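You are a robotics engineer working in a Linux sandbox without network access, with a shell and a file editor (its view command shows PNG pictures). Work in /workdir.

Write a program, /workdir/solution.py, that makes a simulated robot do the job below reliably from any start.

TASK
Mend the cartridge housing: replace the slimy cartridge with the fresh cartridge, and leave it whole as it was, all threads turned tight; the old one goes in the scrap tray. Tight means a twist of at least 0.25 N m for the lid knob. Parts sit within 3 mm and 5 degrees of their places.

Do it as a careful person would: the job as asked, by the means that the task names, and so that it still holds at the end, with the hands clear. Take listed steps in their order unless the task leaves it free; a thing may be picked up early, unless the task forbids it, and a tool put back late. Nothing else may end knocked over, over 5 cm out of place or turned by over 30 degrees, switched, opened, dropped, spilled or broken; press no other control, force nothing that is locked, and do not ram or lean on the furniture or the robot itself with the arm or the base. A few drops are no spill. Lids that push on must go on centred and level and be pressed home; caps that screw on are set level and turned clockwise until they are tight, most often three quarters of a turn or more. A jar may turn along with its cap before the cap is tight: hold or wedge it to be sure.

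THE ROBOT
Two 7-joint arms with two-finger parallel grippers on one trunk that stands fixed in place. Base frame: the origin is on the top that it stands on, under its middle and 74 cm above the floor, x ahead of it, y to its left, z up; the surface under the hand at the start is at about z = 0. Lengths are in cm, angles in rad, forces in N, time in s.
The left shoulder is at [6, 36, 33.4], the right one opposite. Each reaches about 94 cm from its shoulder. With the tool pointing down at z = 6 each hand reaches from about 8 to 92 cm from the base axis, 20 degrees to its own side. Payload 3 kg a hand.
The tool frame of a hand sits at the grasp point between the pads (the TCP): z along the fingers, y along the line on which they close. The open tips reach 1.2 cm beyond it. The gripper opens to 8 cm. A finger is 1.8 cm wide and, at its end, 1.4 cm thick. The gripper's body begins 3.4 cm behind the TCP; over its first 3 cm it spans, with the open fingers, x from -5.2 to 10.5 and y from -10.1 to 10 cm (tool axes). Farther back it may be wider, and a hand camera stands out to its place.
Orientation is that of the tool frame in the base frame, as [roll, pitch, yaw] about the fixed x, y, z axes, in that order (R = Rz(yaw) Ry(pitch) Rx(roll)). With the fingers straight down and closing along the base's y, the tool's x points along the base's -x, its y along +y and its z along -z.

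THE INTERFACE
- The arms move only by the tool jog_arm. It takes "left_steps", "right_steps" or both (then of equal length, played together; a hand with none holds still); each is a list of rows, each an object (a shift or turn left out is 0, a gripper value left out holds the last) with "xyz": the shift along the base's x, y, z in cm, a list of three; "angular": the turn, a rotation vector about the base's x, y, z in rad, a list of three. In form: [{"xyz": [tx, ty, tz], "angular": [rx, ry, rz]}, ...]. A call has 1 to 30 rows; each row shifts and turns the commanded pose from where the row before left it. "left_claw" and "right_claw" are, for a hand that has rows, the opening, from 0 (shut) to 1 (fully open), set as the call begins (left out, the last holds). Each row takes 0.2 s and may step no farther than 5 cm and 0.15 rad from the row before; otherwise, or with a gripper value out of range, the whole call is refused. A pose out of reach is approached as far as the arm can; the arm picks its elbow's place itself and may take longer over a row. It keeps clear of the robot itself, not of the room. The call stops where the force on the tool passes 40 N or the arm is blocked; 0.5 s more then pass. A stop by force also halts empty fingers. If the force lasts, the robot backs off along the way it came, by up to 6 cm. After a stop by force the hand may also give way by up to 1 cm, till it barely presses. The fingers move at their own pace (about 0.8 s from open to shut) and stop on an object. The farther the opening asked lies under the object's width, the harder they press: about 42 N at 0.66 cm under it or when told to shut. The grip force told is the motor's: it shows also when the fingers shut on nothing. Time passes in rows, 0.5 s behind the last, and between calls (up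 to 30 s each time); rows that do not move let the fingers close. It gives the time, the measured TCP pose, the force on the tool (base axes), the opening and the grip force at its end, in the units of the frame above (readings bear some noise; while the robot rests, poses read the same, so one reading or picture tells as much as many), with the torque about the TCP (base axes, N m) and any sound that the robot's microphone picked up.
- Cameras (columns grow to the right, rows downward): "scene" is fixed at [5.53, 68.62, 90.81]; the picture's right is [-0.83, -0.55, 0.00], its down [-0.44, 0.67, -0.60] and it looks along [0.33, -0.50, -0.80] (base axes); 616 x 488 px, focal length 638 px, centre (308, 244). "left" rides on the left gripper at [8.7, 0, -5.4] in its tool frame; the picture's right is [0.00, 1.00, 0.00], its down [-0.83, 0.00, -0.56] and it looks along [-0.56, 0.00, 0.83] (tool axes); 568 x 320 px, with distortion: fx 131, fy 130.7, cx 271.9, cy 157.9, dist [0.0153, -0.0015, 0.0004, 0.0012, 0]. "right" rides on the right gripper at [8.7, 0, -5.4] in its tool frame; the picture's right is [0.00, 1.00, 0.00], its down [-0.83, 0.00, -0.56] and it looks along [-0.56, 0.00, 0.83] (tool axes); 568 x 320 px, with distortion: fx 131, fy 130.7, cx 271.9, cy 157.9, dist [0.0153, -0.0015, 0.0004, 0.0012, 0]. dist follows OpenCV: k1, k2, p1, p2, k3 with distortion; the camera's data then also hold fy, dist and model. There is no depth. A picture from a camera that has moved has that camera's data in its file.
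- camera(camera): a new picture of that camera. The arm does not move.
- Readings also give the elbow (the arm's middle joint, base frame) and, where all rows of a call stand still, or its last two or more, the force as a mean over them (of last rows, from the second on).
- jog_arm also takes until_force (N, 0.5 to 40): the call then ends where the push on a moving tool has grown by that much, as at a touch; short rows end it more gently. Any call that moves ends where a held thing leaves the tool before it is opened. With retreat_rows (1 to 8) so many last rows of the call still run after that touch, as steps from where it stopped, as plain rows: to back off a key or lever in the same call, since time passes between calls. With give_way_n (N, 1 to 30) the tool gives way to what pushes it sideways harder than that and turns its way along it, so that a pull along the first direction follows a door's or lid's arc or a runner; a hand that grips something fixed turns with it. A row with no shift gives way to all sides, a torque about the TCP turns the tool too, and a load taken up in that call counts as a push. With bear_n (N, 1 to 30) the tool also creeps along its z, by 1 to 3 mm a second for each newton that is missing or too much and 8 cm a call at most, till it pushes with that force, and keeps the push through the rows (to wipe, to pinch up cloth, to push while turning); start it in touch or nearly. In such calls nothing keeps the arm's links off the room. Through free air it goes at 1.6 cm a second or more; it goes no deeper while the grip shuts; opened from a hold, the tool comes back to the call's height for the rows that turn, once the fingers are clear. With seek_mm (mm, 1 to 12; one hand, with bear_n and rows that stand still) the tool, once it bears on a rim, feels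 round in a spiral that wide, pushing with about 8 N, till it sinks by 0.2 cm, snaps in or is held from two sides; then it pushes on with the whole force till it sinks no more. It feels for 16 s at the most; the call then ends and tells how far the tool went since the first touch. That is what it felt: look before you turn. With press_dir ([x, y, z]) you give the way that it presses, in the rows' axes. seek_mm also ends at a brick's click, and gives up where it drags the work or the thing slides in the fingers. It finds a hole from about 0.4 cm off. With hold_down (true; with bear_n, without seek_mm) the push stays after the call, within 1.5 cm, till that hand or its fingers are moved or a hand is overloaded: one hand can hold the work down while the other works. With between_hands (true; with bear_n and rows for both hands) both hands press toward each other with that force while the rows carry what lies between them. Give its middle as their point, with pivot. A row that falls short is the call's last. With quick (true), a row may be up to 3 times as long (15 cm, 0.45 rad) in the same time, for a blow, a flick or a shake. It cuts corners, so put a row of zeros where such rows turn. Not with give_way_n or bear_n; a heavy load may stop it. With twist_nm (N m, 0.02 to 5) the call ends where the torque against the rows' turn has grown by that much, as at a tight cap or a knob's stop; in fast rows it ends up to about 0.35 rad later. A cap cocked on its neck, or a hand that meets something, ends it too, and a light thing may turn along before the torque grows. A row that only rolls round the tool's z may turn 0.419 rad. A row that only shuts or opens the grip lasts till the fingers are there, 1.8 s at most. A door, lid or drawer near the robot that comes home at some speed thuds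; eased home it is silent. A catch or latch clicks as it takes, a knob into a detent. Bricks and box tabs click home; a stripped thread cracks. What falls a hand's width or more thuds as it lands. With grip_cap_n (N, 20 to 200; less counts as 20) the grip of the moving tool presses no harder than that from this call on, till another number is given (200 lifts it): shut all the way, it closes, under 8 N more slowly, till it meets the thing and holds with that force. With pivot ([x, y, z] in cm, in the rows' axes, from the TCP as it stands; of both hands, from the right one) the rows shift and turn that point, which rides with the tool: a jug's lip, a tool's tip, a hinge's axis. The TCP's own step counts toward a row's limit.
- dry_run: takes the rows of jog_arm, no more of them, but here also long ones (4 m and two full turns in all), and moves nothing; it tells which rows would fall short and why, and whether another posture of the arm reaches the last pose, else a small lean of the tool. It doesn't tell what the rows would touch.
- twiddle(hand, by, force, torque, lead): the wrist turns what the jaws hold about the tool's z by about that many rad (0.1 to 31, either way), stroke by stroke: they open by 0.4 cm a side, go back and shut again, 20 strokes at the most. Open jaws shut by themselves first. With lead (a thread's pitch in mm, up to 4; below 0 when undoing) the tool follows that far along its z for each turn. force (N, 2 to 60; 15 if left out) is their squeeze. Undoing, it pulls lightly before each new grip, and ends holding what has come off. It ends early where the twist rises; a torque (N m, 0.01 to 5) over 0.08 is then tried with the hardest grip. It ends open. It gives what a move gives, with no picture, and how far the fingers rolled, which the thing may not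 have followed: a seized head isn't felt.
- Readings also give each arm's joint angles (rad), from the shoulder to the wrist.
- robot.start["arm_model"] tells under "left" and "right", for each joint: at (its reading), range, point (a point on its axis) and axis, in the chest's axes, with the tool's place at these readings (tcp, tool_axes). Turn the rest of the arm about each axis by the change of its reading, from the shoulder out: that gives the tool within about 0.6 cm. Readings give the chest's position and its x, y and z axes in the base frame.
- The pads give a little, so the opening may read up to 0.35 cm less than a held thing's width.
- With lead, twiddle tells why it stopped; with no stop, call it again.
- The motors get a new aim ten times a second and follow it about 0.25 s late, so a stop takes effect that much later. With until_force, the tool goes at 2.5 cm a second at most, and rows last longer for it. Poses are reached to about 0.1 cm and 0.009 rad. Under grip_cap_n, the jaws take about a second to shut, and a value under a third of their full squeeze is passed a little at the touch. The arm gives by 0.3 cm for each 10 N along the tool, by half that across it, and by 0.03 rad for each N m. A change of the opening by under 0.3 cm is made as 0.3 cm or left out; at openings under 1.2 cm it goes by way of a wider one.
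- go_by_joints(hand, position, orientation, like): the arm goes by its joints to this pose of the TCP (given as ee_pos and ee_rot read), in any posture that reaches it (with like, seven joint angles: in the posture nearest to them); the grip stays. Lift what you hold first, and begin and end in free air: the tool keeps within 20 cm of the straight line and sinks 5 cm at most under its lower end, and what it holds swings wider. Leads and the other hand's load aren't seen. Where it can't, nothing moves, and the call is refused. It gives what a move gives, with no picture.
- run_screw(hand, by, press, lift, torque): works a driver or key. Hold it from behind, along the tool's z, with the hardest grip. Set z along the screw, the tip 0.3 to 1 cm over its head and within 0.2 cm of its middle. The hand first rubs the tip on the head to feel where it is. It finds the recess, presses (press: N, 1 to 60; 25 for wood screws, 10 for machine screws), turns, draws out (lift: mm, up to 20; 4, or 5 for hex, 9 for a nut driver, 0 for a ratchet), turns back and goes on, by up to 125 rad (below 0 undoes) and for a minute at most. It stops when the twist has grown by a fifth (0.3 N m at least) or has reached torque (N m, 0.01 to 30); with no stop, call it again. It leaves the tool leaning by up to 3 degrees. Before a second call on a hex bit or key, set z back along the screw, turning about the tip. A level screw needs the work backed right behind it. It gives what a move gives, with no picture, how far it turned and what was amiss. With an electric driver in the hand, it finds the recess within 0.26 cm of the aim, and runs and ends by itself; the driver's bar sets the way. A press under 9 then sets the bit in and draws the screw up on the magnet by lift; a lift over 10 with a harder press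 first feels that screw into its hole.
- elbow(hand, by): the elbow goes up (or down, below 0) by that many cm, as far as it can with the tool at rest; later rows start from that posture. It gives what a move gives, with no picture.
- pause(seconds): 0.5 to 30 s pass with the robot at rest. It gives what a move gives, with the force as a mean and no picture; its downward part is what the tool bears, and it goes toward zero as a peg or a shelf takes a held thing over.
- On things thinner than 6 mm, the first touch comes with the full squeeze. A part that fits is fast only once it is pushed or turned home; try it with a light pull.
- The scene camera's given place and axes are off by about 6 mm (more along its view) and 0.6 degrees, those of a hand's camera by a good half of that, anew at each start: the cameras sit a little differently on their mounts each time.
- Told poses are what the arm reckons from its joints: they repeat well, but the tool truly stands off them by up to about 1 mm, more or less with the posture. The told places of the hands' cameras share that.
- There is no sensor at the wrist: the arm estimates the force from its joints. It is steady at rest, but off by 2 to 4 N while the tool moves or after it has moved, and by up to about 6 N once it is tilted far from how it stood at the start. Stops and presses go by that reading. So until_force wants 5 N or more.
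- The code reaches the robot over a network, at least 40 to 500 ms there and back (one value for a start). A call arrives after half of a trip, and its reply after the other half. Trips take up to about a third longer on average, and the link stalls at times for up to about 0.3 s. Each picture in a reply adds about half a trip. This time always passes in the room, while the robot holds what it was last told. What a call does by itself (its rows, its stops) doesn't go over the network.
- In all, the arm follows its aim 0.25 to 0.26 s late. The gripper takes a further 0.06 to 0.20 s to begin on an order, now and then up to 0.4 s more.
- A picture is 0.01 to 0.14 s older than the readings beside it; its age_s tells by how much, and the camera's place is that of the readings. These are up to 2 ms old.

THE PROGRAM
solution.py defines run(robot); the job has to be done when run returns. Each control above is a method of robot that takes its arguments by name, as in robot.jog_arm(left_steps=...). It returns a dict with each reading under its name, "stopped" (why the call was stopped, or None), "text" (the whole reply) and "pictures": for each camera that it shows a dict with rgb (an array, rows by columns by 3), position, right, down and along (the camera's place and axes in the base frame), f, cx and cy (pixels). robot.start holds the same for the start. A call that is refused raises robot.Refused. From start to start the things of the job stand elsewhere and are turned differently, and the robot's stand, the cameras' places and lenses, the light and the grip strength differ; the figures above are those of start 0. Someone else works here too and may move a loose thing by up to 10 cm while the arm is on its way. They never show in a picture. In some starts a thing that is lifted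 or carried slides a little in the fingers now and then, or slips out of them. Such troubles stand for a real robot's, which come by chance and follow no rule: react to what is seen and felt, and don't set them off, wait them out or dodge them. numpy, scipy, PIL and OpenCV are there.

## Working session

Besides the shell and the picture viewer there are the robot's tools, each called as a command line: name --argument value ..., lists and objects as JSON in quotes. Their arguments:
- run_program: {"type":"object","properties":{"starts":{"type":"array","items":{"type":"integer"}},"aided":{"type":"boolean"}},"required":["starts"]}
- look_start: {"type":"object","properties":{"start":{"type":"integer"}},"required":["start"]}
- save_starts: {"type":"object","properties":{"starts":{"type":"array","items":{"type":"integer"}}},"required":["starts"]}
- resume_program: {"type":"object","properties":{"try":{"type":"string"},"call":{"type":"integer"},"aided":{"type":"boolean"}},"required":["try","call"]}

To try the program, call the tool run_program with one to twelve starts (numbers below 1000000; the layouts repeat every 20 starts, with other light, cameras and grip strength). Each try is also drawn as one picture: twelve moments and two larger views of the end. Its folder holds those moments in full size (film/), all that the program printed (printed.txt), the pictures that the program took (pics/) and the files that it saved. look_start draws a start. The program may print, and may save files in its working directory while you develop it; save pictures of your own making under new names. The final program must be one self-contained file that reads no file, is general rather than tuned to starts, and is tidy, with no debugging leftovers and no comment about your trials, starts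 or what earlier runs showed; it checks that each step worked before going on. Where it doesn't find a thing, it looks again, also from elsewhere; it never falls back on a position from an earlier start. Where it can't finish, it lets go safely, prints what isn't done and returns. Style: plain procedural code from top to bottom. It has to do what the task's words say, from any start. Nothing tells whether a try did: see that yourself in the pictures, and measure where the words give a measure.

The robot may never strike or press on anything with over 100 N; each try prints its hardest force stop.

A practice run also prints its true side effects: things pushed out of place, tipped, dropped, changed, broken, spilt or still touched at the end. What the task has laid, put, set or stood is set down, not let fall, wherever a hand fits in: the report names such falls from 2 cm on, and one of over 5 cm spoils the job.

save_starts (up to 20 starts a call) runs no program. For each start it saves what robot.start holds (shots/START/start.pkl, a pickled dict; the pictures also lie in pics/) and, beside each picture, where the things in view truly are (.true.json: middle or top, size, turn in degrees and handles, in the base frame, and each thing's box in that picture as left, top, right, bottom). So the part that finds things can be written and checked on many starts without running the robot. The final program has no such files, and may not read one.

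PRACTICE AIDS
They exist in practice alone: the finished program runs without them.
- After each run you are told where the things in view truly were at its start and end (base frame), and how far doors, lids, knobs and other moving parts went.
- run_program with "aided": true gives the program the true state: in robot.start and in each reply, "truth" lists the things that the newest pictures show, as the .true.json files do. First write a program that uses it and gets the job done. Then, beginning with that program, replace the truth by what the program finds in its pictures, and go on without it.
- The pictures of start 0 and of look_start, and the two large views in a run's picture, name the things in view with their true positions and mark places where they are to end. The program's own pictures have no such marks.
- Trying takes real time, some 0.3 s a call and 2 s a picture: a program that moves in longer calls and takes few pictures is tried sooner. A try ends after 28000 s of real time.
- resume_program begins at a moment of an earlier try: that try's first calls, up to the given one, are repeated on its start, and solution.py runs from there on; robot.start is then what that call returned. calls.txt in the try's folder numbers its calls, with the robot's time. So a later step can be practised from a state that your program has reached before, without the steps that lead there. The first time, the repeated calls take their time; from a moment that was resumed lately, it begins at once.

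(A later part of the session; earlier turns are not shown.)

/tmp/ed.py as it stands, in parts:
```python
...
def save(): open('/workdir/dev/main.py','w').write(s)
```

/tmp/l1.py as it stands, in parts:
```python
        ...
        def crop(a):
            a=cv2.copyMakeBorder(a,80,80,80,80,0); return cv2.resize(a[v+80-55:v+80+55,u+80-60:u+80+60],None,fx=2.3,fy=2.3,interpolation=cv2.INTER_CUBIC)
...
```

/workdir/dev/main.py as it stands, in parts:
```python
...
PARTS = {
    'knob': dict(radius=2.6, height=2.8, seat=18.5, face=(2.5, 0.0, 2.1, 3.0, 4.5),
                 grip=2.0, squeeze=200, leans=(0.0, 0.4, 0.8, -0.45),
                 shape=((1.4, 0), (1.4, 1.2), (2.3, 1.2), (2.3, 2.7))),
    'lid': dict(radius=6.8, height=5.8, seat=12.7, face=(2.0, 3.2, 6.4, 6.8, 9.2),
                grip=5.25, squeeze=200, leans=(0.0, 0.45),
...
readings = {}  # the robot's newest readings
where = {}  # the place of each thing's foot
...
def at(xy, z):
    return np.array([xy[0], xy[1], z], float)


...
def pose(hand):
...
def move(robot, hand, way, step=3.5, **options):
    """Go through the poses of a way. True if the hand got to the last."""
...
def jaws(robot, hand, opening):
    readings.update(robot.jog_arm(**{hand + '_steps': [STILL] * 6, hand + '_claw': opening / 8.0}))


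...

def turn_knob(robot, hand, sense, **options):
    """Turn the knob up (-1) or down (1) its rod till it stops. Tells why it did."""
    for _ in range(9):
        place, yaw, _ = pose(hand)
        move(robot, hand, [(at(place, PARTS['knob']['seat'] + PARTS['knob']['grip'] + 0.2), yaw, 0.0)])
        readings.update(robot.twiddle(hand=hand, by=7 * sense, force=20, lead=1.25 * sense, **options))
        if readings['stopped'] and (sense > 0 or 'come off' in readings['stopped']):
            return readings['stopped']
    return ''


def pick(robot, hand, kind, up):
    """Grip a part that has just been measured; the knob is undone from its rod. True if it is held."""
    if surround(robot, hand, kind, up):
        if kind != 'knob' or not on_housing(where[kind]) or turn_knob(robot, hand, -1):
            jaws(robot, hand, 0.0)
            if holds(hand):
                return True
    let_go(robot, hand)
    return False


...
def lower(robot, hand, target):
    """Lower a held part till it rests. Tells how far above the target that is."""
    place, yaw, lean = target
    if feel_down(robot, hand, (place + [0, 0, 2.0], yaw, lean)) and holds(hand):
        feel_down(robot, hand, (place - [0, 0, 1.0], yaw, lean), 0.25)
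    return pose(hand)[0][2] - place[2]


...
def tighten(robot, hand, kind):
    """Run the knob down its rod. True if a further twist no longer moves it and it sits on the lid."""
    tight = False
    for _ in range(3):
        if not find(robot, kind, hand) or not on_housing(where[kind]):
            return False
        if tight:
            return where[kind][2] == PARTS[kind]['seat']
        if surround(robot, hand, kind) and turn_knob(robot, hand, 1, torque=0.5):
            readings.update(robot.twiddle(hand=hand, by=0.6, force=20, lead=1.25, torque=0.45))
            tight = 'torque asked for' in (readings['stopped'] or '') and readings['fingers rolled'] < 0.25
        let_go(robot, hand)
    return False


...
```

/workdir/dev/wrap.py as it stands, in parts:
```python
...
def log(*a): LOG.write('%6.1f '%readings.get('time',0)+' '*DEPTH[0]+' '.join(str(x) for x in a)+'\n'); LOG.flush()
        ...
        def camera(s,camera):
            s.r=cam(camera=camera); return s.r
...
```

View /tmp/v.png

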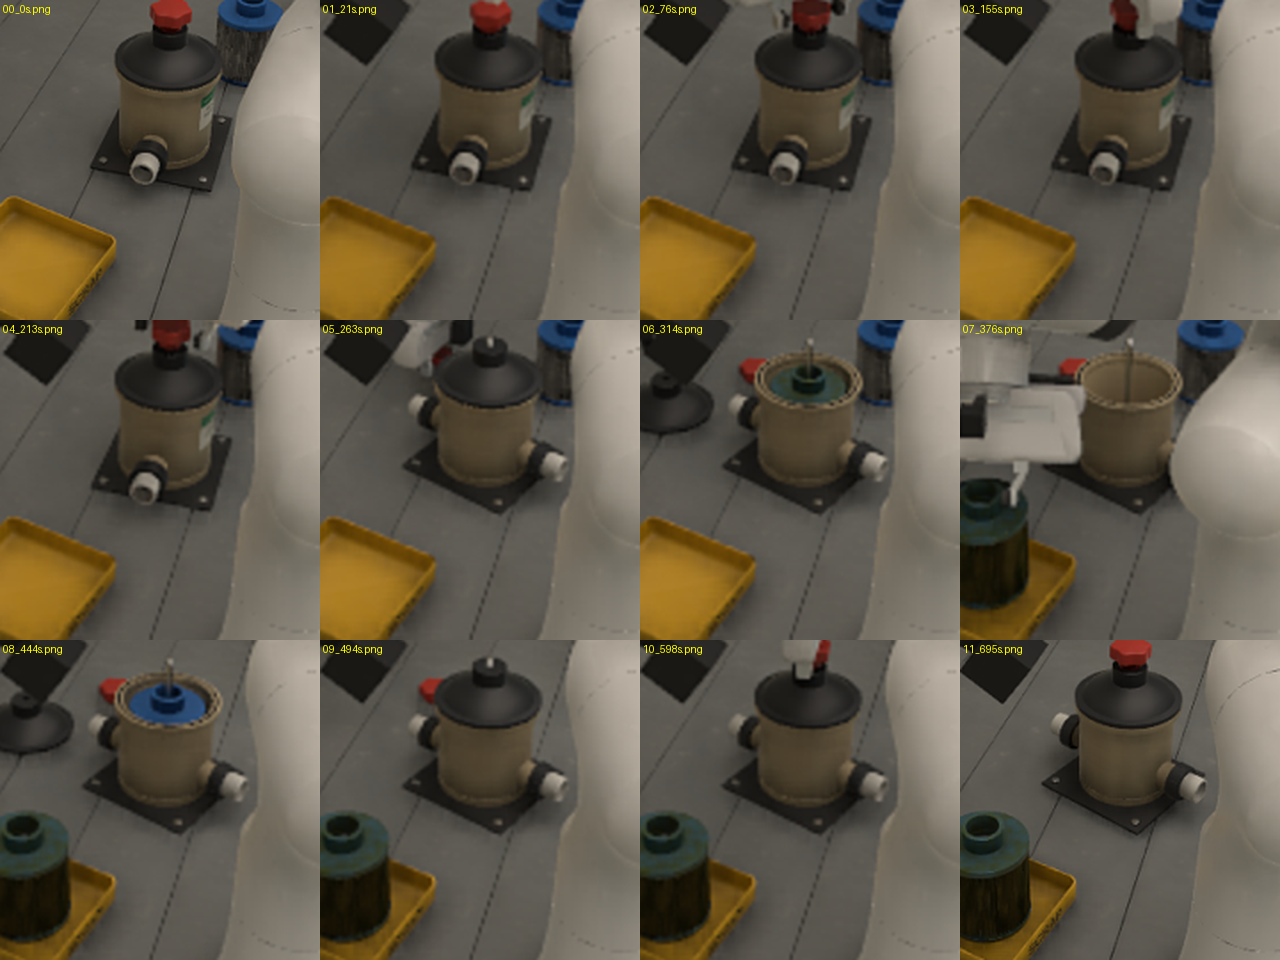

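```bash
cd /workdir; cat dev/mk.py; cat dev/wrap.py; cat /tmp/t1.py; python3 - <<'E'
from PIL import Image
W=Image.new('RGB',(1200,800))
for k,n in enumerate(['024','051','054','079']):
    i=Image.open(f'runs/067_start326/pics/{n}_right.png')
    W.paste(i.crop((222,125,322,192)).resize((600,400),Image.LANCZOS),((k%2)*600,(k//2)*400))
W.save('/tmp/v.png')
E
```

```text
# mk.py run test.py : main + wrap-free harness with the saved state of a run
import sys,pickle,base64,zlib
st=pickle.load(open('/workdir/runs/%s/state.pkl'%sys.argv[1],'rb'))
b=base64.b64encode(zlib.compress(pickle.dumps(st))).decode()
src=open('/workdir/dev/main.py').read()+open('/workdir/dev/wrap.py').read()
src+='\nimport base64,zlib\n_st=pickle.loads(zlib.decompress(base64.b64decode("%s")))\nwhere.update(_st["where"]); room.update(_st["room"]); camera_shift.update(_st["shift"]); mounted.extend(_st["mounted"])\n'%b
src+=open(sys.argv[2]).read()
open('/workdir/solution.py','w').write(src)


# ---- dev wrapper
import pickle, traceback, time as _time
LOG=open('log.txt','w'); PICS=[]; DEPTH=[0]
NAME={'knob':'lid knob','fresh cartridge':'fresh cartridge','old cartridge':'slimy cartridge','lid':'housing lid','tank':'housing tank','tray':'scrap tray'}
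def _f(x):
    if isinstance(x,np.ndarray): return str(np.round(x,2).tolist()) if x.size<8 else 'arr'
    if isinstance(x,(float,np.floating)): return '%.2f'%x
    if isinstance(x,dict): return 'pic' if 'rgb' in x else '{..}'
    if isinstance(x,(list,tuple)): return '('+','.join(_f(y) for y in x[:6])+')' if len(x)<9 else '[%d]'%len(x)
    if callable(x) or hasattr(x,'jog_arm'): return ''
    return str(x)
def log(*a): LOG.write('%6.1f '%readings.get('time',0)+' '*DEPTH[0]+' '.join(str(x) for x in a)+'\n'); LOG.flush()
def tr(kind):
    for x in readings.get('truth') or []:
        if x['name']==NAME.get(kind): return x
def _trace(name,pre=False):
    fn=globals().get(name)
    if fn is None: return
    def w(*a,**k):
        if pre: log('>',name,*[_f(x) for x in a])
        DEPTH[0]+=1
        try: r=fn(*a,**k)
        finally: DEPTH[0]-=1
        extra=''
        if name in('find',):
            t=tr(a[1]); extra='where %s'%_f(where[a[1]])
            if t: extra+=' err %s tilt %s'%(_f(where[a[1]]-np.array(t['centre'][:2]+t['foot_top_z'][:1])),t['tilt'])
        if name=='calibrate': extra=_f(camera_shift[a[1]])
        if name=='study' and r is not None:
            t=tr(a[2]); extra='foot %s tilt %.0f'%(_f(where[a[2]]),np.degrees(np.arccos(r[2])))
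            if t: extra+=' centre err %s true tilt %s'%(_f(where[a[2]]+r*PARTS[a[2]]['height']/2-t['centre']),t['tilt'])
        if name in('feel_down','move','jaws','pick','set_down','lower','turn_knob','surround'):
            h=a[1]; extra='at %s j56 %s gap %s F %s %s %s'%(_f(pose(h)),readings[h+'_joint angles'][4:6],readings[h+'_finger_gap'],readings[h+'_contact_force'],(readings['stopped'] or '')[:110],'')
        if name=='move' and r: return r
        log(name,*([] if pre else [_f(x) for x in a if not(name=='best_way' and isinstance(x,list))]),'->',_f(r),extra)
        return r
    globals()[name]=w
for n in ('deliver','find','calibrate','pick','set_down','shift','set_aside','scrap','fit','survey','study','stand_up','pick_upturned','hand_over','seat','tighten','surround'): _trace(n,True)
for n in ('best_guess','measure','best_way','feel_down','move','lower','free_spot','turn_knob','lie_of','lie_upturned'): _trace(n)
_in_reach=in_reach
def in_reach(robot,hand,way):
    class R:
        def dry_run(s,**k):
            s.r=robot.dry_run(**k); return s.r
    q=R(); r=_in_reach(q,hand,way)
    if not r: log('unreachable',_f(way[-1]),q.r['text'][:200].replace('\n',' '))
    return r
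_snap=snap
def snap(robot,hand):
    cam=robot.camera
    class R:
        def camera(s,camera):
            s.r=cam(camera=camera); return s.r
    q=R(); p=_snap(q,hand); readings['truth']=q.r.get('truth')
    raw=dict(q.r['pictures'][hand]); raw['position']=p['position']
    PICS.append({'tag':'t%.0f'%readings['time'],'hand':hand,'pic':raw,'truth':q.r.get('truth'),'pos':readings[hand+'_ee_pos'],'rot':readings[hand+'_ee_rot']})
    log('snap',len(PICS)-1,hand,_f(p['position']),_f(pose(hand)[1]))
    return p
_set_down=set_down
DROPS={}
RNG=[None]
def set_down(robot,hand,kind,goal,skew):
    key=(kind,bool(on_housing(goal)))
    if DROPS.get(key,0)>0 and abs(skew+pose(hand)[2])<0.1:
        DROPS[key]-=1
        start=pose(hand); way=carry_way(kind,start,grip_pose(kind,goal,UP,start[1],start[2]))
        a,b=way[0][0],way[1][0]; L=np.linalg.norm(b-a); d=RNG[0].uniform(*DROP_AT[kind]); fr=min(d/L,1) if not key[1] else max(1-d/L,0)
        if move(robot,hand,[way[0],(a+(b-a)*fr,start[1],start[2])],3.0):
            jaws(robot,hand,8.0); print('t%.0f DROP %s at %.1f from the housing'%(readings['time'],kind,apart(pose(hand)[0],where['tank'])))
        return False
    r=_set_down(robot,hand,kind,goal,skew)
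    if not r: print('t%.0f set_down %s failed, holds %s, at %s, %.1f from the housing'%(readings['time'],kind,holds(hand),_f(pose(hand)[0]),apart(pose(hand)[0],where['tank'])))
    return r
_study=study
def study(robot,hand,kind):
    r=_study(robot,hand,kind); t=tr(kind)
    print('t%.0f study %s tilt %s true %s'%(readings['time'],kind,None if r is None else round(np.degrees(np.arccos(r[2]))),t and (t['tilt'],t['centre'])))
    return r
_run=run
def run(robot):
    RNG[0]=np.random.default_rng(int(sum(p['rgb'].sum() for n,p in (robot.start.get('pictures') or {}).items() if n=='scene')))
    _el=robot.elbow
    def el(**k):
        log('ELBOW',k,readings[k['hand']+'_elbow'],_f(pose(k['hand']))); return _el(**k)
    _jog=robot.jog_arm
    def jog(**k):
        r=_jog(**k)
        if 'blocked' in (r['stopped'] or ''): print('t%.0f %s'%(r['time'],r['stopped'][:100]))
        return r
    _gbj=robot.go_by_joints
    def gbj(**k):
        j=readings[k['hand']+'_joint angles']; r=_gbj(**k); print('t%.0f by joints'%r['time'],k['hand'],j,r[k['hand']+'_joint angles'],r['stopped']); return r
    class Rb:
        def __getattr__(s,n): return gbj if n=='go_by_joints' else el if n=='elbow' else jog if n=='jog_arm' else getattr(robot,n)
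    try: _run(Rb()); print('end t%.0f'%readings['time'])
    except Exception: print(traceback.format_exc()[-900:])
    finally:
        pickle.dump(PICS,open('pics.pkl','wb')); pickle.dump({'where':where,'room':room,'shift':camera_shift,'mounted':mounted},open('state.pkl','wb'))

# ---- drops

def _run(robot):
    readings.update(robot.start)
    robot.start['right_joint angles']=[0.529, 0.201, 0.075, 1.611, -0.016, 1.328, 0.606]
    robot.start['left_joint angles']=[0.031, -0.62, -0.075, 2.409, -0.045, 1.351, -0.019]
    mounted[:]=['fresh cartridge','lid']
    seat(robot,'knob'); park(robot,'left'); park(robot,'right'); print('seated')
```

View /tmp/v.png

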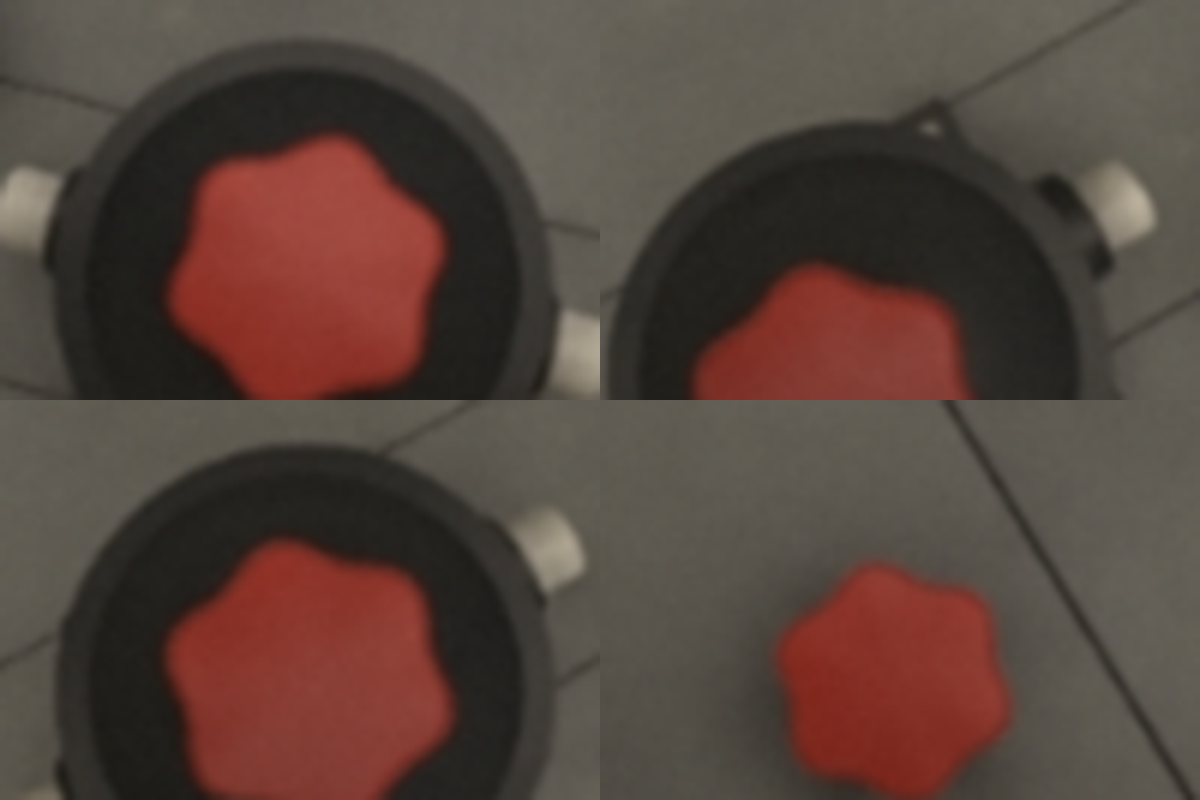

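```bash
cd /workdir; cp dev/main.py /tmp/h.py; cat >> /tmp/h.py <<'E'


def run(robot):
    readings.update(robot.start)
    print(pose('right'), readings['right_finger_gap'])
    for k in range(3):
        r = robot.twiddle(hand='right', by=-7, force=20, lead=-1.25)
        readings.update(r)
        print(r['text'][:900]); print('---')
        robot.camera(camera='scene')
        if 'come off' in (r['stopped'] or ''): break
        place, yaw, _ = pose('right')
        move(robot, 'right', [(at(place, 20.7), yaw, 0.0)])
E
cp /tmp/h.py solution.py
```

```text
(no output)
```

resume_program --try "067_start326" --call 49 --aided true

```text
start 326: the program ran to its end; ended at 260 s after 9 calls; force stops 0; side effects: none; picture: runs/068_start326/film.png
truly, at the start (base frame, cm): fresh cartridge middle [17.5, -16.7, 6.3], turned -44.0 degrees; housing lid middle [25.0, 5.0, 15.6], turned -90.0 degrees; lid knob middle [25.0, 5.0, 19.9], turned -90.0 degrees; scrap top [34.0, 32.1, 0.4], turned -103.0 degrees; leaflet middle [56.5, 34.2, 13.3], turned -88.0 degrees; scrap tray middle [34.0, 32.1, 1.5], turned -103.0 degrees
truly, at the end (base frame, cm): fresh cartridge middle [17.5, -16.7, 6.3], turned -44.0 degrees; housing lid middle [25.1, 4.5, 15.6], turned -52.0 degrees; lid knob middle [25.1, 4.4, 20.4], turned 111.0 degrees; scrap top [34.0, 32.1, 0.4], turned -103.0 degrees; housing tank middle [25.1, 4.4, 9.9], turned -51.0 degrees; spacer comb middle [8.0, 21.0, 1.0], turned -99.0 degrees; scrap tray middle [34.0, 32.1, 1.5], turned -103.0 degrees; leaflet middle [56.5, 34.2, 13.3], turned -88.0 degrees
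left_mean force: [-0.39, -0.23, 0.24]
left_moment: [0.06, -0.1, -0.05]
left_finger_gap: 8.0
left_grip_force: 0.0
left_joint angles: [-0.19, -0.812, -0.48, 2.393, -0.34, 1.506, -0.51]
left_elbow: [-12.3, 36.39, 60.52]
right_ee_pos: [25.0, 4.95, 20.59]
right_ee_rot: [3.136, -0.002, -1.564]
right_contact_force: [0.0, -1.3, 1.1]
right_mean force: [0.27, -1.21, 1.01]
right_moment: [0.29, 0.02, 0.06]
right_finger_gap: 6.62
right_grip_force: 0.0
right_joint angles: [0.754, -0.091, 0.386, 2.532, 0.059, 0.698, -0.487]
right_elbow: [7.29, -30.48, 65.61]
chest position: [-0.01, 0.0, 33.4]
chest axes: [[1.0, 0.0, 0.0], [0.0, 1.0, 0.0], [0.0, 0.0, 1.0]]
fingers rolled: -0.244
strokes: 2
stopped: it turns too hard, or the strokes slip, at about 1.17 N m
---
time: 243.7
left_ee_pos: [27.91, 61.98, 44.98]
left_ee_rot: [-3.14, 0.0, -3.14]
left_contact_force: [-0.4, -0.2, 0.2]
left_mean force: [-0.43, -0.24, 0.18]
left_moment: [0.05, -0.1, -0.05]
left_finger_gap: 8.0
left_grip_force: 0.1
left_joint angles: [-0.19, -0.812, -0.48, 2.393, -0.34, 1.506, -0.51]
left_elbow: [-12.3, 36.39, 60.52]
right_ee_pos: [24.98, 4.96, 20.65]
right_ee_rot: [3.141, 0.002, -1.379]
right_contact_force: [-0.6, -1.1, -1.3]
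right_mean force: [-0.6, -1.28, -1.22]
right_moment: [0.24, -0.11, 0.09]
right_finger_gap: 6.72
right_grip_force: 0.0
right_joint angles: [0.761, -0.094, 0.38, 2.536, 0.056, 0.693, -0.667]
right_elbow: [7.19, -30.59, 65.59]
chest position: [-0.01, 0.0, 33.4]
chest axes: [[1.0, 0.0, 0.0], [0.0, 1.0, 0.0], [0.0, 0.0, 1.0]]
fingers rolled: -0.122
strokes: 2
stopped: it turns too hard, or the strokes slip, at about 1.06 N m
---
time: 258.6
left_ee_pos: [27.91, 61.99, 44.98]
left_ee_rot: [-3.14, 0.0, -3.14]
left_contact_force: [-0.5, -0.2, 0.2]
left_mean force: [-0.46, -0.2, 0.19]
left_moment: [0.04, -0.11, -0.03]
left_finger_gap: 8.0
left_grip_force: 0.0
left_joint angles: [-0.19, -0.812, -0.48, 2.393, -0.34, 1.506, -0.51]
left_elbow: [-12.3, 36.39, 60.52]
right_ee_pos: [24.89, 4.89, 20.64]
right_ee_rot: [3.136, 0.003, -1.089]
right_contact_force: [1.8, 0.5, 0.8]
right_mean force: [1.63, -0.02, 0.93]
right_moment: [0.04, 0.37, -0.07]
right_finger_gap: 6.78
right_grip_force: 0.0
right_joint angles: [0.771, -0.096, 0.368, 2.538, 0.061, 0.696, -0.962]
right_elbow: [7.29, -30.6, 65.61]
chest position: [-0.01, 0.0, 33.4]
chest axes: [[1.0, 0.0, 0.0], [0.0, 1.0, 0.0], [0.0, 0.0, 1.0]]
fingers rolled: -0.244
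strokes: 2
stopped: it turns too hard, or the strokes slip, at about 1.11 N m
---
```

```bash
cd /workdir; cp dev/main.py /tmp/h.py; cat >> /tmp/h.py <<'E'


def tell(robot, tag):
    r = robot.camera(camera='scene')
    t = {x['name']: x for x in r.get('truth') or []}
    r2 = robot.camera(camera='right')
    t.update({x['name']: x for x in r2.get('truth') or []})
    print(tag, 't', readings['time'], readings['right_ee_pos'], 'yaw', readings['right_ee_rot'][2], 'gap', readings['right_finger_gap'], 'F', readings['right_contact_force'], 'M', readings['right_moment'], 'rolled', readings.get('fingers rolled'), readings['stopped'])
    for n in ('lid knob', 'housing tank'):
        if n in t: print('   ', n, {k: v for k, v in t[n].items() if k in ('centre', 'tilt', 'turn', 'yaw', 'turned', 'turn_deg')} )


def run(robot):
    readings.update(robot.start)
    print([x for x in robot.start.get('truth') or [] if x['name'] == 'lid knob'])
    tell(robot, 'start')
    readings.update(robot.twiddle(hand='right', by=-7, force=20, lead=-1.25, torque=0.7))
    tell(robot, 'undo 0.7')
    jaws(robot, 'right', 0.0)
    tell(robot, 'shut')
    place, yaw, _ = pose('right')
    move(robot, 'right', [(place + [0, 0, 1.5], yaw, 0.0)], 0.25, until_force=10)
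    tell(robot, 'pull')
    move(robot, 'right', [(place, yaw, 0.0)], 0.25)
    readings.update(robot.twiddle(hand='right', by=1.0, force=20, lead=1.25, torque=0.3))
    tell(robot, 'do 1')
    readings.update(robot.twiddle(hand='right', by=-7, force=20, lead=-1.25, torque=0.7))
    tell(robot, 'undo 0.7')
E
cp /tmp/h.py solution.py
```

```text
(no output)
```

resume_program --try "067_start326" --call 49 --aided true

```text
start 326: the program ran to its end; ended at 254 s after 18 calls; force stops 0; side effects: cf knob is still touched; picture: runs/069_start326/film.png
truly, at the start (base frame, cm): fresh cartridge middle [17.5, -16.7, 6.3], turned -44.0 degrees; housing lid middle [25.0, 5.0, 15.6], turned -90.0 degrees; lid knob middle [25.0, 5.0, 19.9], turned -90.0 degrees; scrap top [34.0, 32.1, 0.4], turned -103.0 degrees; leaflet middle [56.5, 34.2, 13.3], turned -88.0 degrees; scrap tray middle [34.0, 32.1, 1.5], turned -103.0 degrees
truly, at the end (base frame, cm): fresh cartridge middle [17.5, -16.7, 6.3], turned -44.0 degrees; housing lid middle [25.1, 4.9, 15.6], turned -83.0 degrees; lid knob middle [25.0, 4.8, 20.9], turned -116.0 degrees; scrap top [34.0, 32.1, 0.4], turned -103.0 degrees; housing tank middle [25.1, 4.9, 9.9], turned -83.0 degrees; spacer comb middle [8.0, 21.0, 1.0], turned -99.0 degrees; scrap tray middle [34.0, 32.1, 1.5], turned -103.0 degrees; leaflet middle [56.5, 34.2, 13.3], turned -88.0 degrees
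[{'name': 'lid knob', 'centre': [25.0, 5.0, 20.4], 'size': [5.1, 4.4, 2.8], 'yaw': 75.0, 'tilt': 0, 'foot_top_z': [19.0, 21.8]}]
start t 215.1 [25.06, 5.0, 20.63] yaw -1.845 gap 7.2 F [1.3, -0.2, 0.1] M [0.09, 0.19, -0.01] rolled None None
    lid knob {'centre': [25.0, 5.0, 20.4], 'yaw': 75.0, 'tilt': 0}
    housing tank {'centre': [25.0, 5.0, 9.9], 'yaw': -90.0, 'tilt': 0}
undo 0.7 t 228.9 [25.09, 5.02, 20.6] yaw -1.693 gap 6.69 F [0.8, -0.9, 1.5] M [0.09, 0.12, -0.05] rolled -0.035 the twist at the wrist rose to the torque asked for
    lid knob {'centre': [25.1, 4.9, 20.4], 'yaw': 81.0, 'tilt': 0}
    housing tank {'centre': [25.1, 4.9, 9.9], 'yaw': -83.0, 'tilt': 0}
shut t 231.4 [25.1, 5.02, 20.61] yaw -1.693 gap 4.38 F [0.9, -0.9, 1.7] M [0.09, 0.13, -0.05] rolled -0.035 None
    lid knob {'centre': [25.1, 4.9, 20.4], 'yaw': 81.0, 'tilt': 0}
    housing tank {'centre': [25.1, 4.9, 9.9], 'yaw': -83.0, 'tilt': 0}
pull t 234.0 [25.1, 5.07, 22.12] yaw -1.693 gap 4.38 F [-0.3, -0.3, -0.5] M [0.01, -0.14, -0.09] rolled -0.035 None
    lid knob {'centre': [25.1, 4.9, 21.9], 'yaw': 81.0, 'tilt': 0}
    housing tank {'centre': [25.1, 4.9, 9.9], 'yaw': -83.0, 'tilt': 0}
do 1 t 242.7 [25.12, 4.88, 20.59] yaw -2.696 gap 6.69 F [0.3, -0.1, -0.2] M [0.01, 0.03, -0.01] rolled 0.995 None
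    lid knob {'centre': [25.1, 4.9, 20.4], 'yaw': 24.0, 'tilt': 0}
    housing tank {'centre': [25.1, 4.9, 9.9], 'yaw': -83.0, 'tilt': 0}
undo 0.7 t 253.4 [25.0, 4.81, 21.09] yaw 1.148 gap 4.42 F [0.5, 0.1, -0.8] M [0.02, -0.02, 0.19] rolled -3.84 it has come off its thread and is still held
    lid knob {'centre': [25.0, 4.8, 20.9], 'yaw': -116.0, 'tilt': 0}
    housing tank {'centre': [25.1, 4.9, 9.9], 'yaw': -83.0, 'tilt': 0}
```

```bash
cd /workdir; for s in 325 327 328 330 333; do grep -m1 twiddle runs/067_start$s/calls.txt; done; cp dev/main.py /tmp/h.py; cat >> /tmp/h.py <<'E'


def run(robot):
    readings.update(robot.start)
    for torque in (0.2, 0.3, 0.4, 0.5, 0.6, 0.8):
        readings.update(robot.twiddle(hand='right', by=-2, force=20, lead=-1.25, torque=torque))
        print(torque, readings['time'], readings['fingers rolled'], readings['stopped'])
        if not readings['stopped']:
            break
    jaws(robot, 'right', 0.0)
    place, yaw, _ = pose('right')
    print(place, readings['right_contact_force'])
    ok = move(robot, 'right', [(place + [0, 0, 0.8], yaw, 0.0)], 0.1, until_force=8)
    print(ok, pose('right')[0], readings['right_contact_force'], readings['stopped'])
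    move(robot, 'right', [(place, yaw, 0.0)])
    jaws(robot, 'right', 7.0)
E
cp /tmp/h.py solution.py; cut -c1-100 runs/067_start331/calls.txt | awk '{print $1,$2,$4}' | tr '\n' ';' | cut -c1-5000
```

```text
27 64.0 s twiddle
27 81.8 s twiddle
25 74.2 s twiddle
26 66.8 s twiddle
25 83.0 s twiddle
1 4.5 jog_arm;2 4.9 dry_run;3 8.6 jog_arm;4 8.9 camera;5 9.5 dry_run;6 13.2 jog_arm;7 13.6 camera;8 14.8 dry_run;9 19.5 jog_arm;10 22.4 jog_arm;11 22.8 camera;12 23.5 dry_run;13 26.8 jog_arm;14 27.1 camera;15 27.9 dry_run;16 31.1 jog_arm;17 31.5 camera;18 32.4 dry_run;19 34.7 jog_arm;20 35.1 camera;21 35.8 dry_run;22 40.4 jog_arm;23 43.2 jog_arm;24 44.7 jog_arm;25 46.2 jog_arm;26 84.7 twiddle;27 86.1 jog_arm;28 124.3 twiddle;29 125.8 jog_arm;30 161.1 twiddle;31 162.5 jog_arm;32 195.3 twiddle;33 197.4 jog_arm;34 197.9 dry_run;35 202.1 jog_arm;36 211.2 jog_arm;37 214.5 jog_arm;38 216.0 jog_arm;39 218.3 jog_arm;40 220.2 jog_arm;41 220.9 dry_run;42 227.5 jog_arm;43 231.6 jog_arm;44 232.0 camera;45 232.9 dry_run;46 236.5 jog_arm;47 236.9 camera;48 237.8 dry_run;49 240.8 jog_arm;50 244.1 jog_arm;51 245.7 jog_arm;52 248.2 jog_arm;53 248.7 dry_run;54 252.9 jog_arm;55 262.0 jog_arm;56 264.8 jog_arm;57 266.5 jog_arm;58 268.8 jog_arm;59 270.7 jog_arm;60 271.4 dry_run;61 277.5 jog_arm;62 280.4 jog_arm;63 280.8 camera;64 286.5 jog_arm;65 287.1 dry_run;66 292.8 jog_arm;67 293.3 camera;68 294.1 dry_run;69 297.3 jog_arm;70 297.8 camera;71 298.6 dry_run;72 301.9 jog_arm;73 302.4 camera;74 303.3 dry_run;75 306.9 jog_arm;76 307.2 camera;77 308.3 dry_run;78 311.7 jog_arm;79 312.1 camera;80 312.8 dry_run;81 314.9 jog_arm;82 319.6 jog_arm;83 321.2 jog_arm;84 324.3 jog_arm;85 324.8 dry_run;86 329.7 jog_arm;87 338.6 jog_arm;88 341.6 jog_arm;89 343.1 jog_arm;90 345.4 jog_arm;91 347.3 jog_arm;92 348.0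 dry_run;93 350.4 jog_arm;94 350.8 camera;95 351.7 dry_run;96 353.8 jog_arm;97 354.2 camera;98 358.7 jog_arm;99 359.5 dry_run;100 365.0 jog_arm;101 365.4 camera;102 366.4 dry_run;103 369.7 jog_arm;104 372.1 jog_arm;105 372.5 camera;106 373.3 dry_run;107 375.4 jog_arm;108 378.7 jog_arm;109 380.3 jog_arm;110 383.6 jog_arm;111 384.2 dry_run;112 389.3 jog_arm;113 397.6 jog_arm;114 400.5 jog_arm;115 402.0 jog_arm;116 404.3 jog_arm;117 406.2 jog_arm;118 406.9 dry_run;119 409.2 jog_arm;120 409.7 camera;121 410.6 dry_run;122 412.4 jog_arm;123 412.8 camera;124 413.6 dry_run;125 418.7 jog_arm;126 425.5 jog_arm;127 425.9 camera;128 426.8 dry_run;129 433.4 jog_arm;130 439.4 jog_arm;131 440.9 jog_arm;132 443.3 jog_arm;133 443.9 dry_run;134 445.5 jog_arm;135 448.2 jog_arm;136 450.0 jog_arm;137 450.6 dry_run;138 457.1 jog_arm;139 460.0 jog_arm;140 460.4 camera;141 461.3 dry_run;142 463.4 jog_arm;143 466.3 jog_arm;144 466.7 camera;145 467.6 dry_run;146 473.3 jog_arm;147 474.8 jog_arm;148 475.2 camera;149 476.1 dry_run;150 481.2 jog_arm;151 487.9 jog_arm;152 488.3 camera;153 489.3 dry_run;154 496.1 jog_arm;155 497.4 jog_arm;156 503.4 jog_arm;157 504.9 jog_arm;158 507.4 jog_arm;159 507.8 dry_run;160 513.2 jog_arm;161 517.2 jog_arm;162 520.5 jog_arm;163 521.9 jog_arm;164 524.4 jog_arm;165 526.3 jog_arm;166 526.9 dry_run;167 529.3 jog_arm;168 529.7 camera;169 530.6 dry_run;170 532.5 jog_arm;171 532.9 camera;172 533.8 dry_run;173 536.9 jog_arm;174 543.2 jog_arm;175 543.6 camera;176 544.4 dry_run;177 548.1 jog_arm;178 555.4 jog_arm;179 556.9 jog_arm;180 559.4 jog_arm;181 560.0 dry_run;182 562.2 jog_arm;183 565.0 jog_arm;184 566.8 jog_arm;185 567.4 dry_run;186 569.7 jog_arm;187 573.8 jog_arm;188 574.3 camera;189 575.2 dry_run;190 578.1 jog_arm;191 584.0 jog_arm;192 584.5 camera;193 585.3 dry_run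;194 588.7 jog_arm;195 589.1 camera;196 589.9 dry_run;197 592.4 jog_arm;198 598.8 jog_arm;199 599.1 camera;200 599.9 dry_run;201 603.2 jog_arm;202 612.9 jog_arm;203 614.4 jog_arm;204 616.9 jog_arm;205 617.4 dry_run;206 622.1 jog_arm;207 623.6 jog_arm;208 626.5 jog_arm;209 628.0 jog_arm;210 630.3 jog_arm;211 632.2 jog_arm;212 632.8 dry_run;213 634.7 jog_arm;214 635.0 camera;215 636.0 dry_run;216 637.9 jog_arm;217 638.3 camera;218 639.0 dry_run;219 643.0 jog_arm;220 645.8 jog_arm;221 647.3 jog_arm;222 648.8 jog_arm;223 680.5 twiddle;224 682.0 jog_arm;225 713.0 twiddle;226 714.4 jog_arm;227 744.9 twiddle;228 746.5 jog_arm;229 783.0 twiddle;230 796.3 twiddle;231 798.1 jog_arm;232 798.8 dry_run;233 802.0 jog_arm;234 802.4 camera;235 808.4 jog_arm;
```

View /workdir/runs/067_start331/film.png

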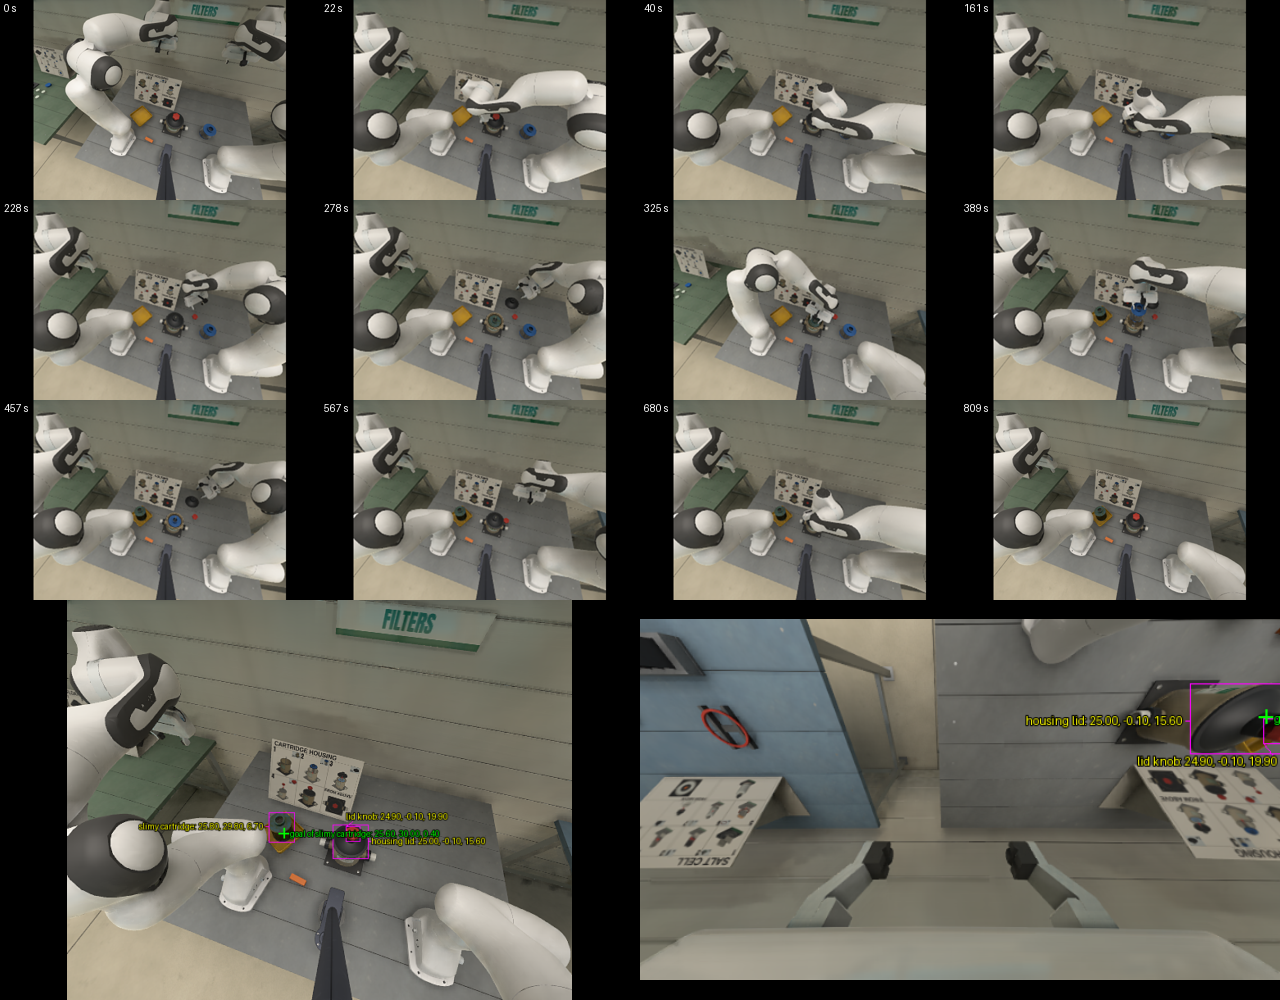

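resume_program --try "067_start325" --call 26

```text
start 325: the program ran to its end; ended at 56 s after 5 calls; force stops 0; side effects: none; picture: runs/070_start325/film.png
truly, at the start (base frame, cm): fresh cartridge middle [34.5, -32.9, 6.3], turned -110.0 degrees; housing lid middle [25.0, -10.0, 15.6], turned -90.0 degrees; lid knob middle [25.0, -10.0, 19.9], turned -90.0 degrees; scrap top [25.0, 19.9, 0.4], turned -92.0 degrees; leaflet middle [52.4, 25.3, 13.3], turned -101.0 degrees; housing tank middle [25.0, -10.0, 9.9], turned -90.0 degrees
truly, at the end (base frame, cm): fresh cartridge middle [34.5, -32.9, 6.3], turned -110.0 degrees; housing lid middle [25.0, -10.0, 15.6], turned -90.0 degrees; lid knob middle [25.0, -10.0, 19.9], turned 25.0 degrees; scrap top [25.0, 19.9, 0.4], turned -92.0 degrees; housing tank middle [25.0, -10.0, 9.9], turned -90.0 degrees; scrap tray middle [25.0, 19.9, 1.5], turned -92.0 degrees
0.2 48.6 -2.007 None
[24.91 -9.93 20.71] [0.3, 0.7, -0.2]
False [24.91 -9.93 20.71] [0.0, -0.3, 0.2] stopped in row 4 (right hand): the force on the tool changed by as much as was asked; the commanded pose now lies on the row's line, as far along as the tool got
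```

resume_program --try "067_start328" --call 24

```text
start 328: the program ran to its end; ended at 56 s after 5 calls; force stops 0; side effects: none; picture: runs/071_start328/film.png
truly, at the start (base frame, cm): fresh cartridge middle [17.7, -20.6, 6.3], turned -121.0 degrees; housing lid middle [30.0, 5.0, 15.6], turned -90.0 degrees; lid knob middle [30.0, 5.0, 19.9], turned -90.0 degrees; scrap top [26.0, 32.4, 0.4], turned -92.0 degrees; leaflet middle [49.8, 42.6, 13.3], turned -94.0 degrees
truly, at the end (base frame, cm): fresh cartridge middle [17.7, -20.6, 6.3], turned -121.0 degrees; housing lid middle [30.0, 5.0, 15.6], turned -90.0 degrees; lid knob middle [30.0, 5.0, 19.9], turned 25.0 degrees; scrap top [26.0, 32.4, 0.4], turned -92.0 degrees; housing tank middle [30.0, 5.0, 9.9], turned -90.0 degrees; spacer comb middle [13.0, 21.0, 1.0], turned -99.0 degrees; scrap tray middle [26.0, 32.4, 1.5], turned -92.0 degrees; leaflet middle [49.8, 42.6, 13.3], turned -94.0 degrees
0.2 48.1 -2.007 None
[29.94  5.02 20.76] [0.6, -0.6, -0.8]
False [29.94  5.02 20.76] [0.6, -0.2, -1.1] stopped in row 5 (right hand): the force on the tool changed by as much as was asked; the commanded pose now lies on the row's line, as far along as the tool got
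```

resume_program --try "067_start333" --call 24

```text
start 333: the program ran to its end; ended at 65 s after 5 calls; force stops 0; side effects: none; picture: runs/072_start333/film.png
truly, at the start (base frame, cm): fresh cartridge middle [34.5, -23.4, 6.3], turned 20.0 degrees; housing lid middle [35.0, 5.0, 15.6], turned -90.0 degrees; lid knob middle [35.0, 5.0, 19.9], turned -90.0 degrees; scrap top [36.6, 29.5, 0.4], turned -85.0 degrees; leaflet middle [57.2, 44.1, 13.3], turned -93.0 degrees; scrap tray middle [36.6, 29.5, 1.5], turned -85.0 degrees; housing tank middle [35.0, 5.0, 9.9], turned -90.0 degrees
truly, at the end (base frame, cm): fresh cartridge middle [34.5, -23.4, 6.3], turned 20.0 degrees; housing lid middle [35.0, 5.0, 15.6], turned -90.0 degrees; lid knob middle [35.0, 5.0, 19.9], turned 25.0 degrees; scrap top [36.6, 29.5, 0.4], turned -85.0 degrees; housing tank middle [35.0, 5.0, 9.9], turned -90.0 degrees; spacer comb middle [18.0, 21.0, 1.0], turned -99.0 degrees; scrap tray middle [36.6, 29.5, 1.5], turned -85.0 degrees
0.2 55.9 -2.007 None
[34.94  5.03 20.68] [1.0, -0.3, 1.6]
False [34.94  5.03 20.68] [0.8, -0.5, 1.5] stopped in row 4 (right hand): the force on the tool changed by as much as was asked; the commanded pose now lies on the row's line, as far along as the tool got
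```

resume_program --try "067_start330" --call 25

```text
start 330: the program ran to its end; ended at 58 s after 5 calls; force stops 0; side effects: none; picture: runs/073_start330/film.png
truly, at the start (base frame, cm): fresh cartridge middle [38.6, -23.7, 6.3], turned 85.0 degrees; housing lid middle [25.0, -5.0, 15.6], turned -90.0 degrees; lid knob middle [25.0, -5.0, 19.9], turned -90.0 degrees; scrap top [24.7, 22.2, 0.4], turned -112.0 degrees; leaflet middle [47.9, 34.0, 13.3], turned -89.0 degrees
truly, at the end (base frame, cm): housing lid middle [25.0, -5.0, 15.6], turned -90.0 degrees; lid knob middle [25.0, -5.0, 19.9], turned 25.0 degrees; scrap top [24.7, 22.2, 0.4], turned -112.0 degrees; housing tank middle [25.0, -5.0, 9.9], turned -90.0 degrees; spacer comb middle [8.0, 11.0, 1.0], turned -99.0 degrees; scrap tray middle [24.7, 22.2, 1.5], turned -112.0 degrees
0.2 51.1 -2.007 None
[24.98 -4.98 20.71] [0.7, -0.7, 0.9]
False [24.98 -4.98 20.71] [0.1, -1.5, 1.3] stopped in row 4 (right hand): the force on the tool changed by as much as was asked; the commanded pose now lies on the row's line, as far along as the tool got
```

```bash
cd /workdir; python3 - <<'E'
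s=open('dev/main.py').read()
def rep(a,b):
    global s
    assert s.count(a)==1,(a,s.count(a))
    s=s.replace(a,b)
rep('''def turn_knob(robot, hand, sense, **options):
    """Turn the knob up (-1) or down (1) its rod till it stops. Tells why it did."""''','''def turn_knob(robot, hand, sense, torque):
    """Turn the knob up (-1) or down (1) its rod, with a torque at most, till it stops. Tells why it did."""''')
rep('''lead=1.25 * sense, **options))
        if readings['stopped'] and (sense > 0 or 'come off' in readings['stopped']):
            return readings['stopped']
    return ''
''','''lead=1.25 * sense, torque=torque))
        if readings['stopped']:
            return readings['stopped']
    return ''


def lifts(robot, hand):
    """Grip the knob and try it with a light pull. True if it comes along."""
    jaws(robot, hand, 0.0)
    place, yaw, lean = pose(hand)
    return move(robot, hand, [(place + [0, 0, 0.8], yaw, lean)], 0.1, until_force=8)


def free_knob(robot, hand):
    """Get the knob off its rod, with too little twist to turn the housing along. True if it came off."""
    # On the start of its thread, the knob turns no farther, but lifts off.
    if where['knob'][2] > PARTS['knob']['seat'] and lifts(robot, hand):
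        return True
    return any('come off' in turn_knob(robot, hand, -1, torque) or lifts(robot, hand) for torque in (0.35, 0.7))
''')
rep('''or turn_knob(robot, hand, -1):''','''or free_knob(robot, hand):''')
rep('''turn_knob(robot, hand, 1, torque=0.5)''','''turn_knob(robot, hand, 1, 0.5)''')
open('dev/main.py','w').write(s)
w=open('dev/wrap.py').read()
w=w.replace("'turn_knob','lie_of'","'turn_knob','lifts','lie_of'").replace("'turn_knob','surround'):","'turn_knob','lifts','surround'):")
w=w.replace("""if 'blocked' in (r['stopped'] or ''): print('t%.0f %s'%(r['time'],r['stopped'][:100]))""","""if r['stopped'] and 'as much as was asked' not in r['stopped']: print('t%.0f %s'%(r['time'],r['stopped'][:130])); log('JOGSTOP',r['stopped'][:200],r['text'].count('sound'))""")
open('dev/wrap.py','w').write(w)
E
awk 'length>120' dev/main.py; cat dev/main.py dev/wrap.py > solution.py; python3 -m py_compile solution.py; cat dev/drops.py
```

```text
# ---- drops
DROPS.update({('knob',False):1,('knob',True):2,('fresh cartridge',True):1})
DROP_AT={'knob':(1,22),'lid':(1.0,25.0),'old cartridge':(2,25),'fresh cartridge':(2,25)}
```

run_program --starts '[326,331]' --aided true

```text
start 326: the program ran to its end; ended at 700 s after 233 calls; force stops 0; side effects: none; picture: runs/074_start326/film.png
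truly, at the start (base frame, cm): fresh cartridge middle [17.5, -16.7, 6.3], turned -44.0 degrees; housing lid middle [25.0, 5.0, 15.6], turned -90.0 degrees; lid knob middle [25.0, 5.0, 19.9], turned -90.0 degrees; scrap top [34.0, 32.1, 0.4], turned -103.0 degrees; leaflet middle [56.5, 34.2, 13.3], turned -88.0 degrees; scrap tray middle [34.0, 32.1, 1.5], turned -103.0 degrees
truly, at the end (base frame, cm): housing lid middle [25.0, 4.9, 15.6], turned -92.0 degrees; lid knob middle [24.9, 4.9, 19.9], turned -4.0 degrees; slimy cartridge middle [34.1, 31.8, 6.7], turned -150.0 degrees; scrap top [34.0, 32.1, 0.4], turned -103.0 degrees
t391 stopped in row 5 (right hand): the held thing left the tool; the commanded pose is now the measured one
t391 set_down fresh cartridge failed, holds False, at [8.92, -18.63, 24.01], 28.6 from the housing
The fresh cartridge slipped out of the fingers and has to be found again.
Done: the fresh cartridge is in, the knob is tight and the old cartridge is in the tray.
end t700

start 331: the program ran to its end; ended at 687 s after 186 calls; force stops 0; side effects: none; picture: runs/074_start331/film.png
truly, at the start (base frame, cm): fresh cartridge middle [26.9, -27.2, 6.3], turned 101.0 degrees; housing lid middle [25.0, 0.0, 15.6], turned -90.0 degrees; lid knob middle [25.0, 0.0, 19.9], turned -90.0 degrees; scrap top [25.6, 30.0, 0.4], turned -119.0 degrees; leaflet middle [50.4, 23.3, 13.3], turned -92.0 degrees
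truly, at the end (base frame, cm): housing lid middle [25.0, -0.1, 15.6], turned -90.0 degrees; lid knob middle [25.0, 0.0, 19.9], turned -125.0 degrees; slimy cartridge middle [25.6, 29.9, 6.7], turned -135.0 degrees; scrap top [25.6, 30.0, 0.4], turned -119.0 degrees
Done: the fresh cartridge is in, the knob is tight and the old cartridge is in the tray.
end t687
```

```bash
cd /workdir; cp dev/main.py /tmp/h.py; cat >> /tmp/h.py <<'E'


def tell(robot, tag):
    r = robot.camera(camera='scene')
    t = {x['name']: x for x in r.get('truth') or []}
    r2 = robot.camera(camera='right')
    t.update({x['name']: x for x in r2.get('truth') or []})
    print(tag, 't', readings['time'], readings['right_ee_pos'], 'gap', readings['right_finger_gap'], readings['stopped'])
    for n in ('lid knob', 'housing tank'):
        if n in t: print('   ', n, {k: v for k, v in t[n].items() if k in ('centre', 'tilt', 'yaw')} )


def run(robot):
    readings.update(robot.start)
    first = pose('right')
    where['knob'] = np.array([25, 5, 18.5])
    print(free_knob(robot, 'right')); tell(robot, 'as if seated')
    for z in (19.0, 18.5, 18.5):
        move(robot, 'right', [(first[0] + [0, 0, 2.5], pose('right')[1], 0.0)], 0.5)
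        lower(robot, 'right', first)
        jaws(robot, 'right', 7.0); tell(robot, 'set back')
        where['knob'][2] = z
        print(free_knob(robot, 'right')); tell(robot, 'z %s' % z)
E
cp /tmp/h.py solution.py
```

```text
(no output)
```

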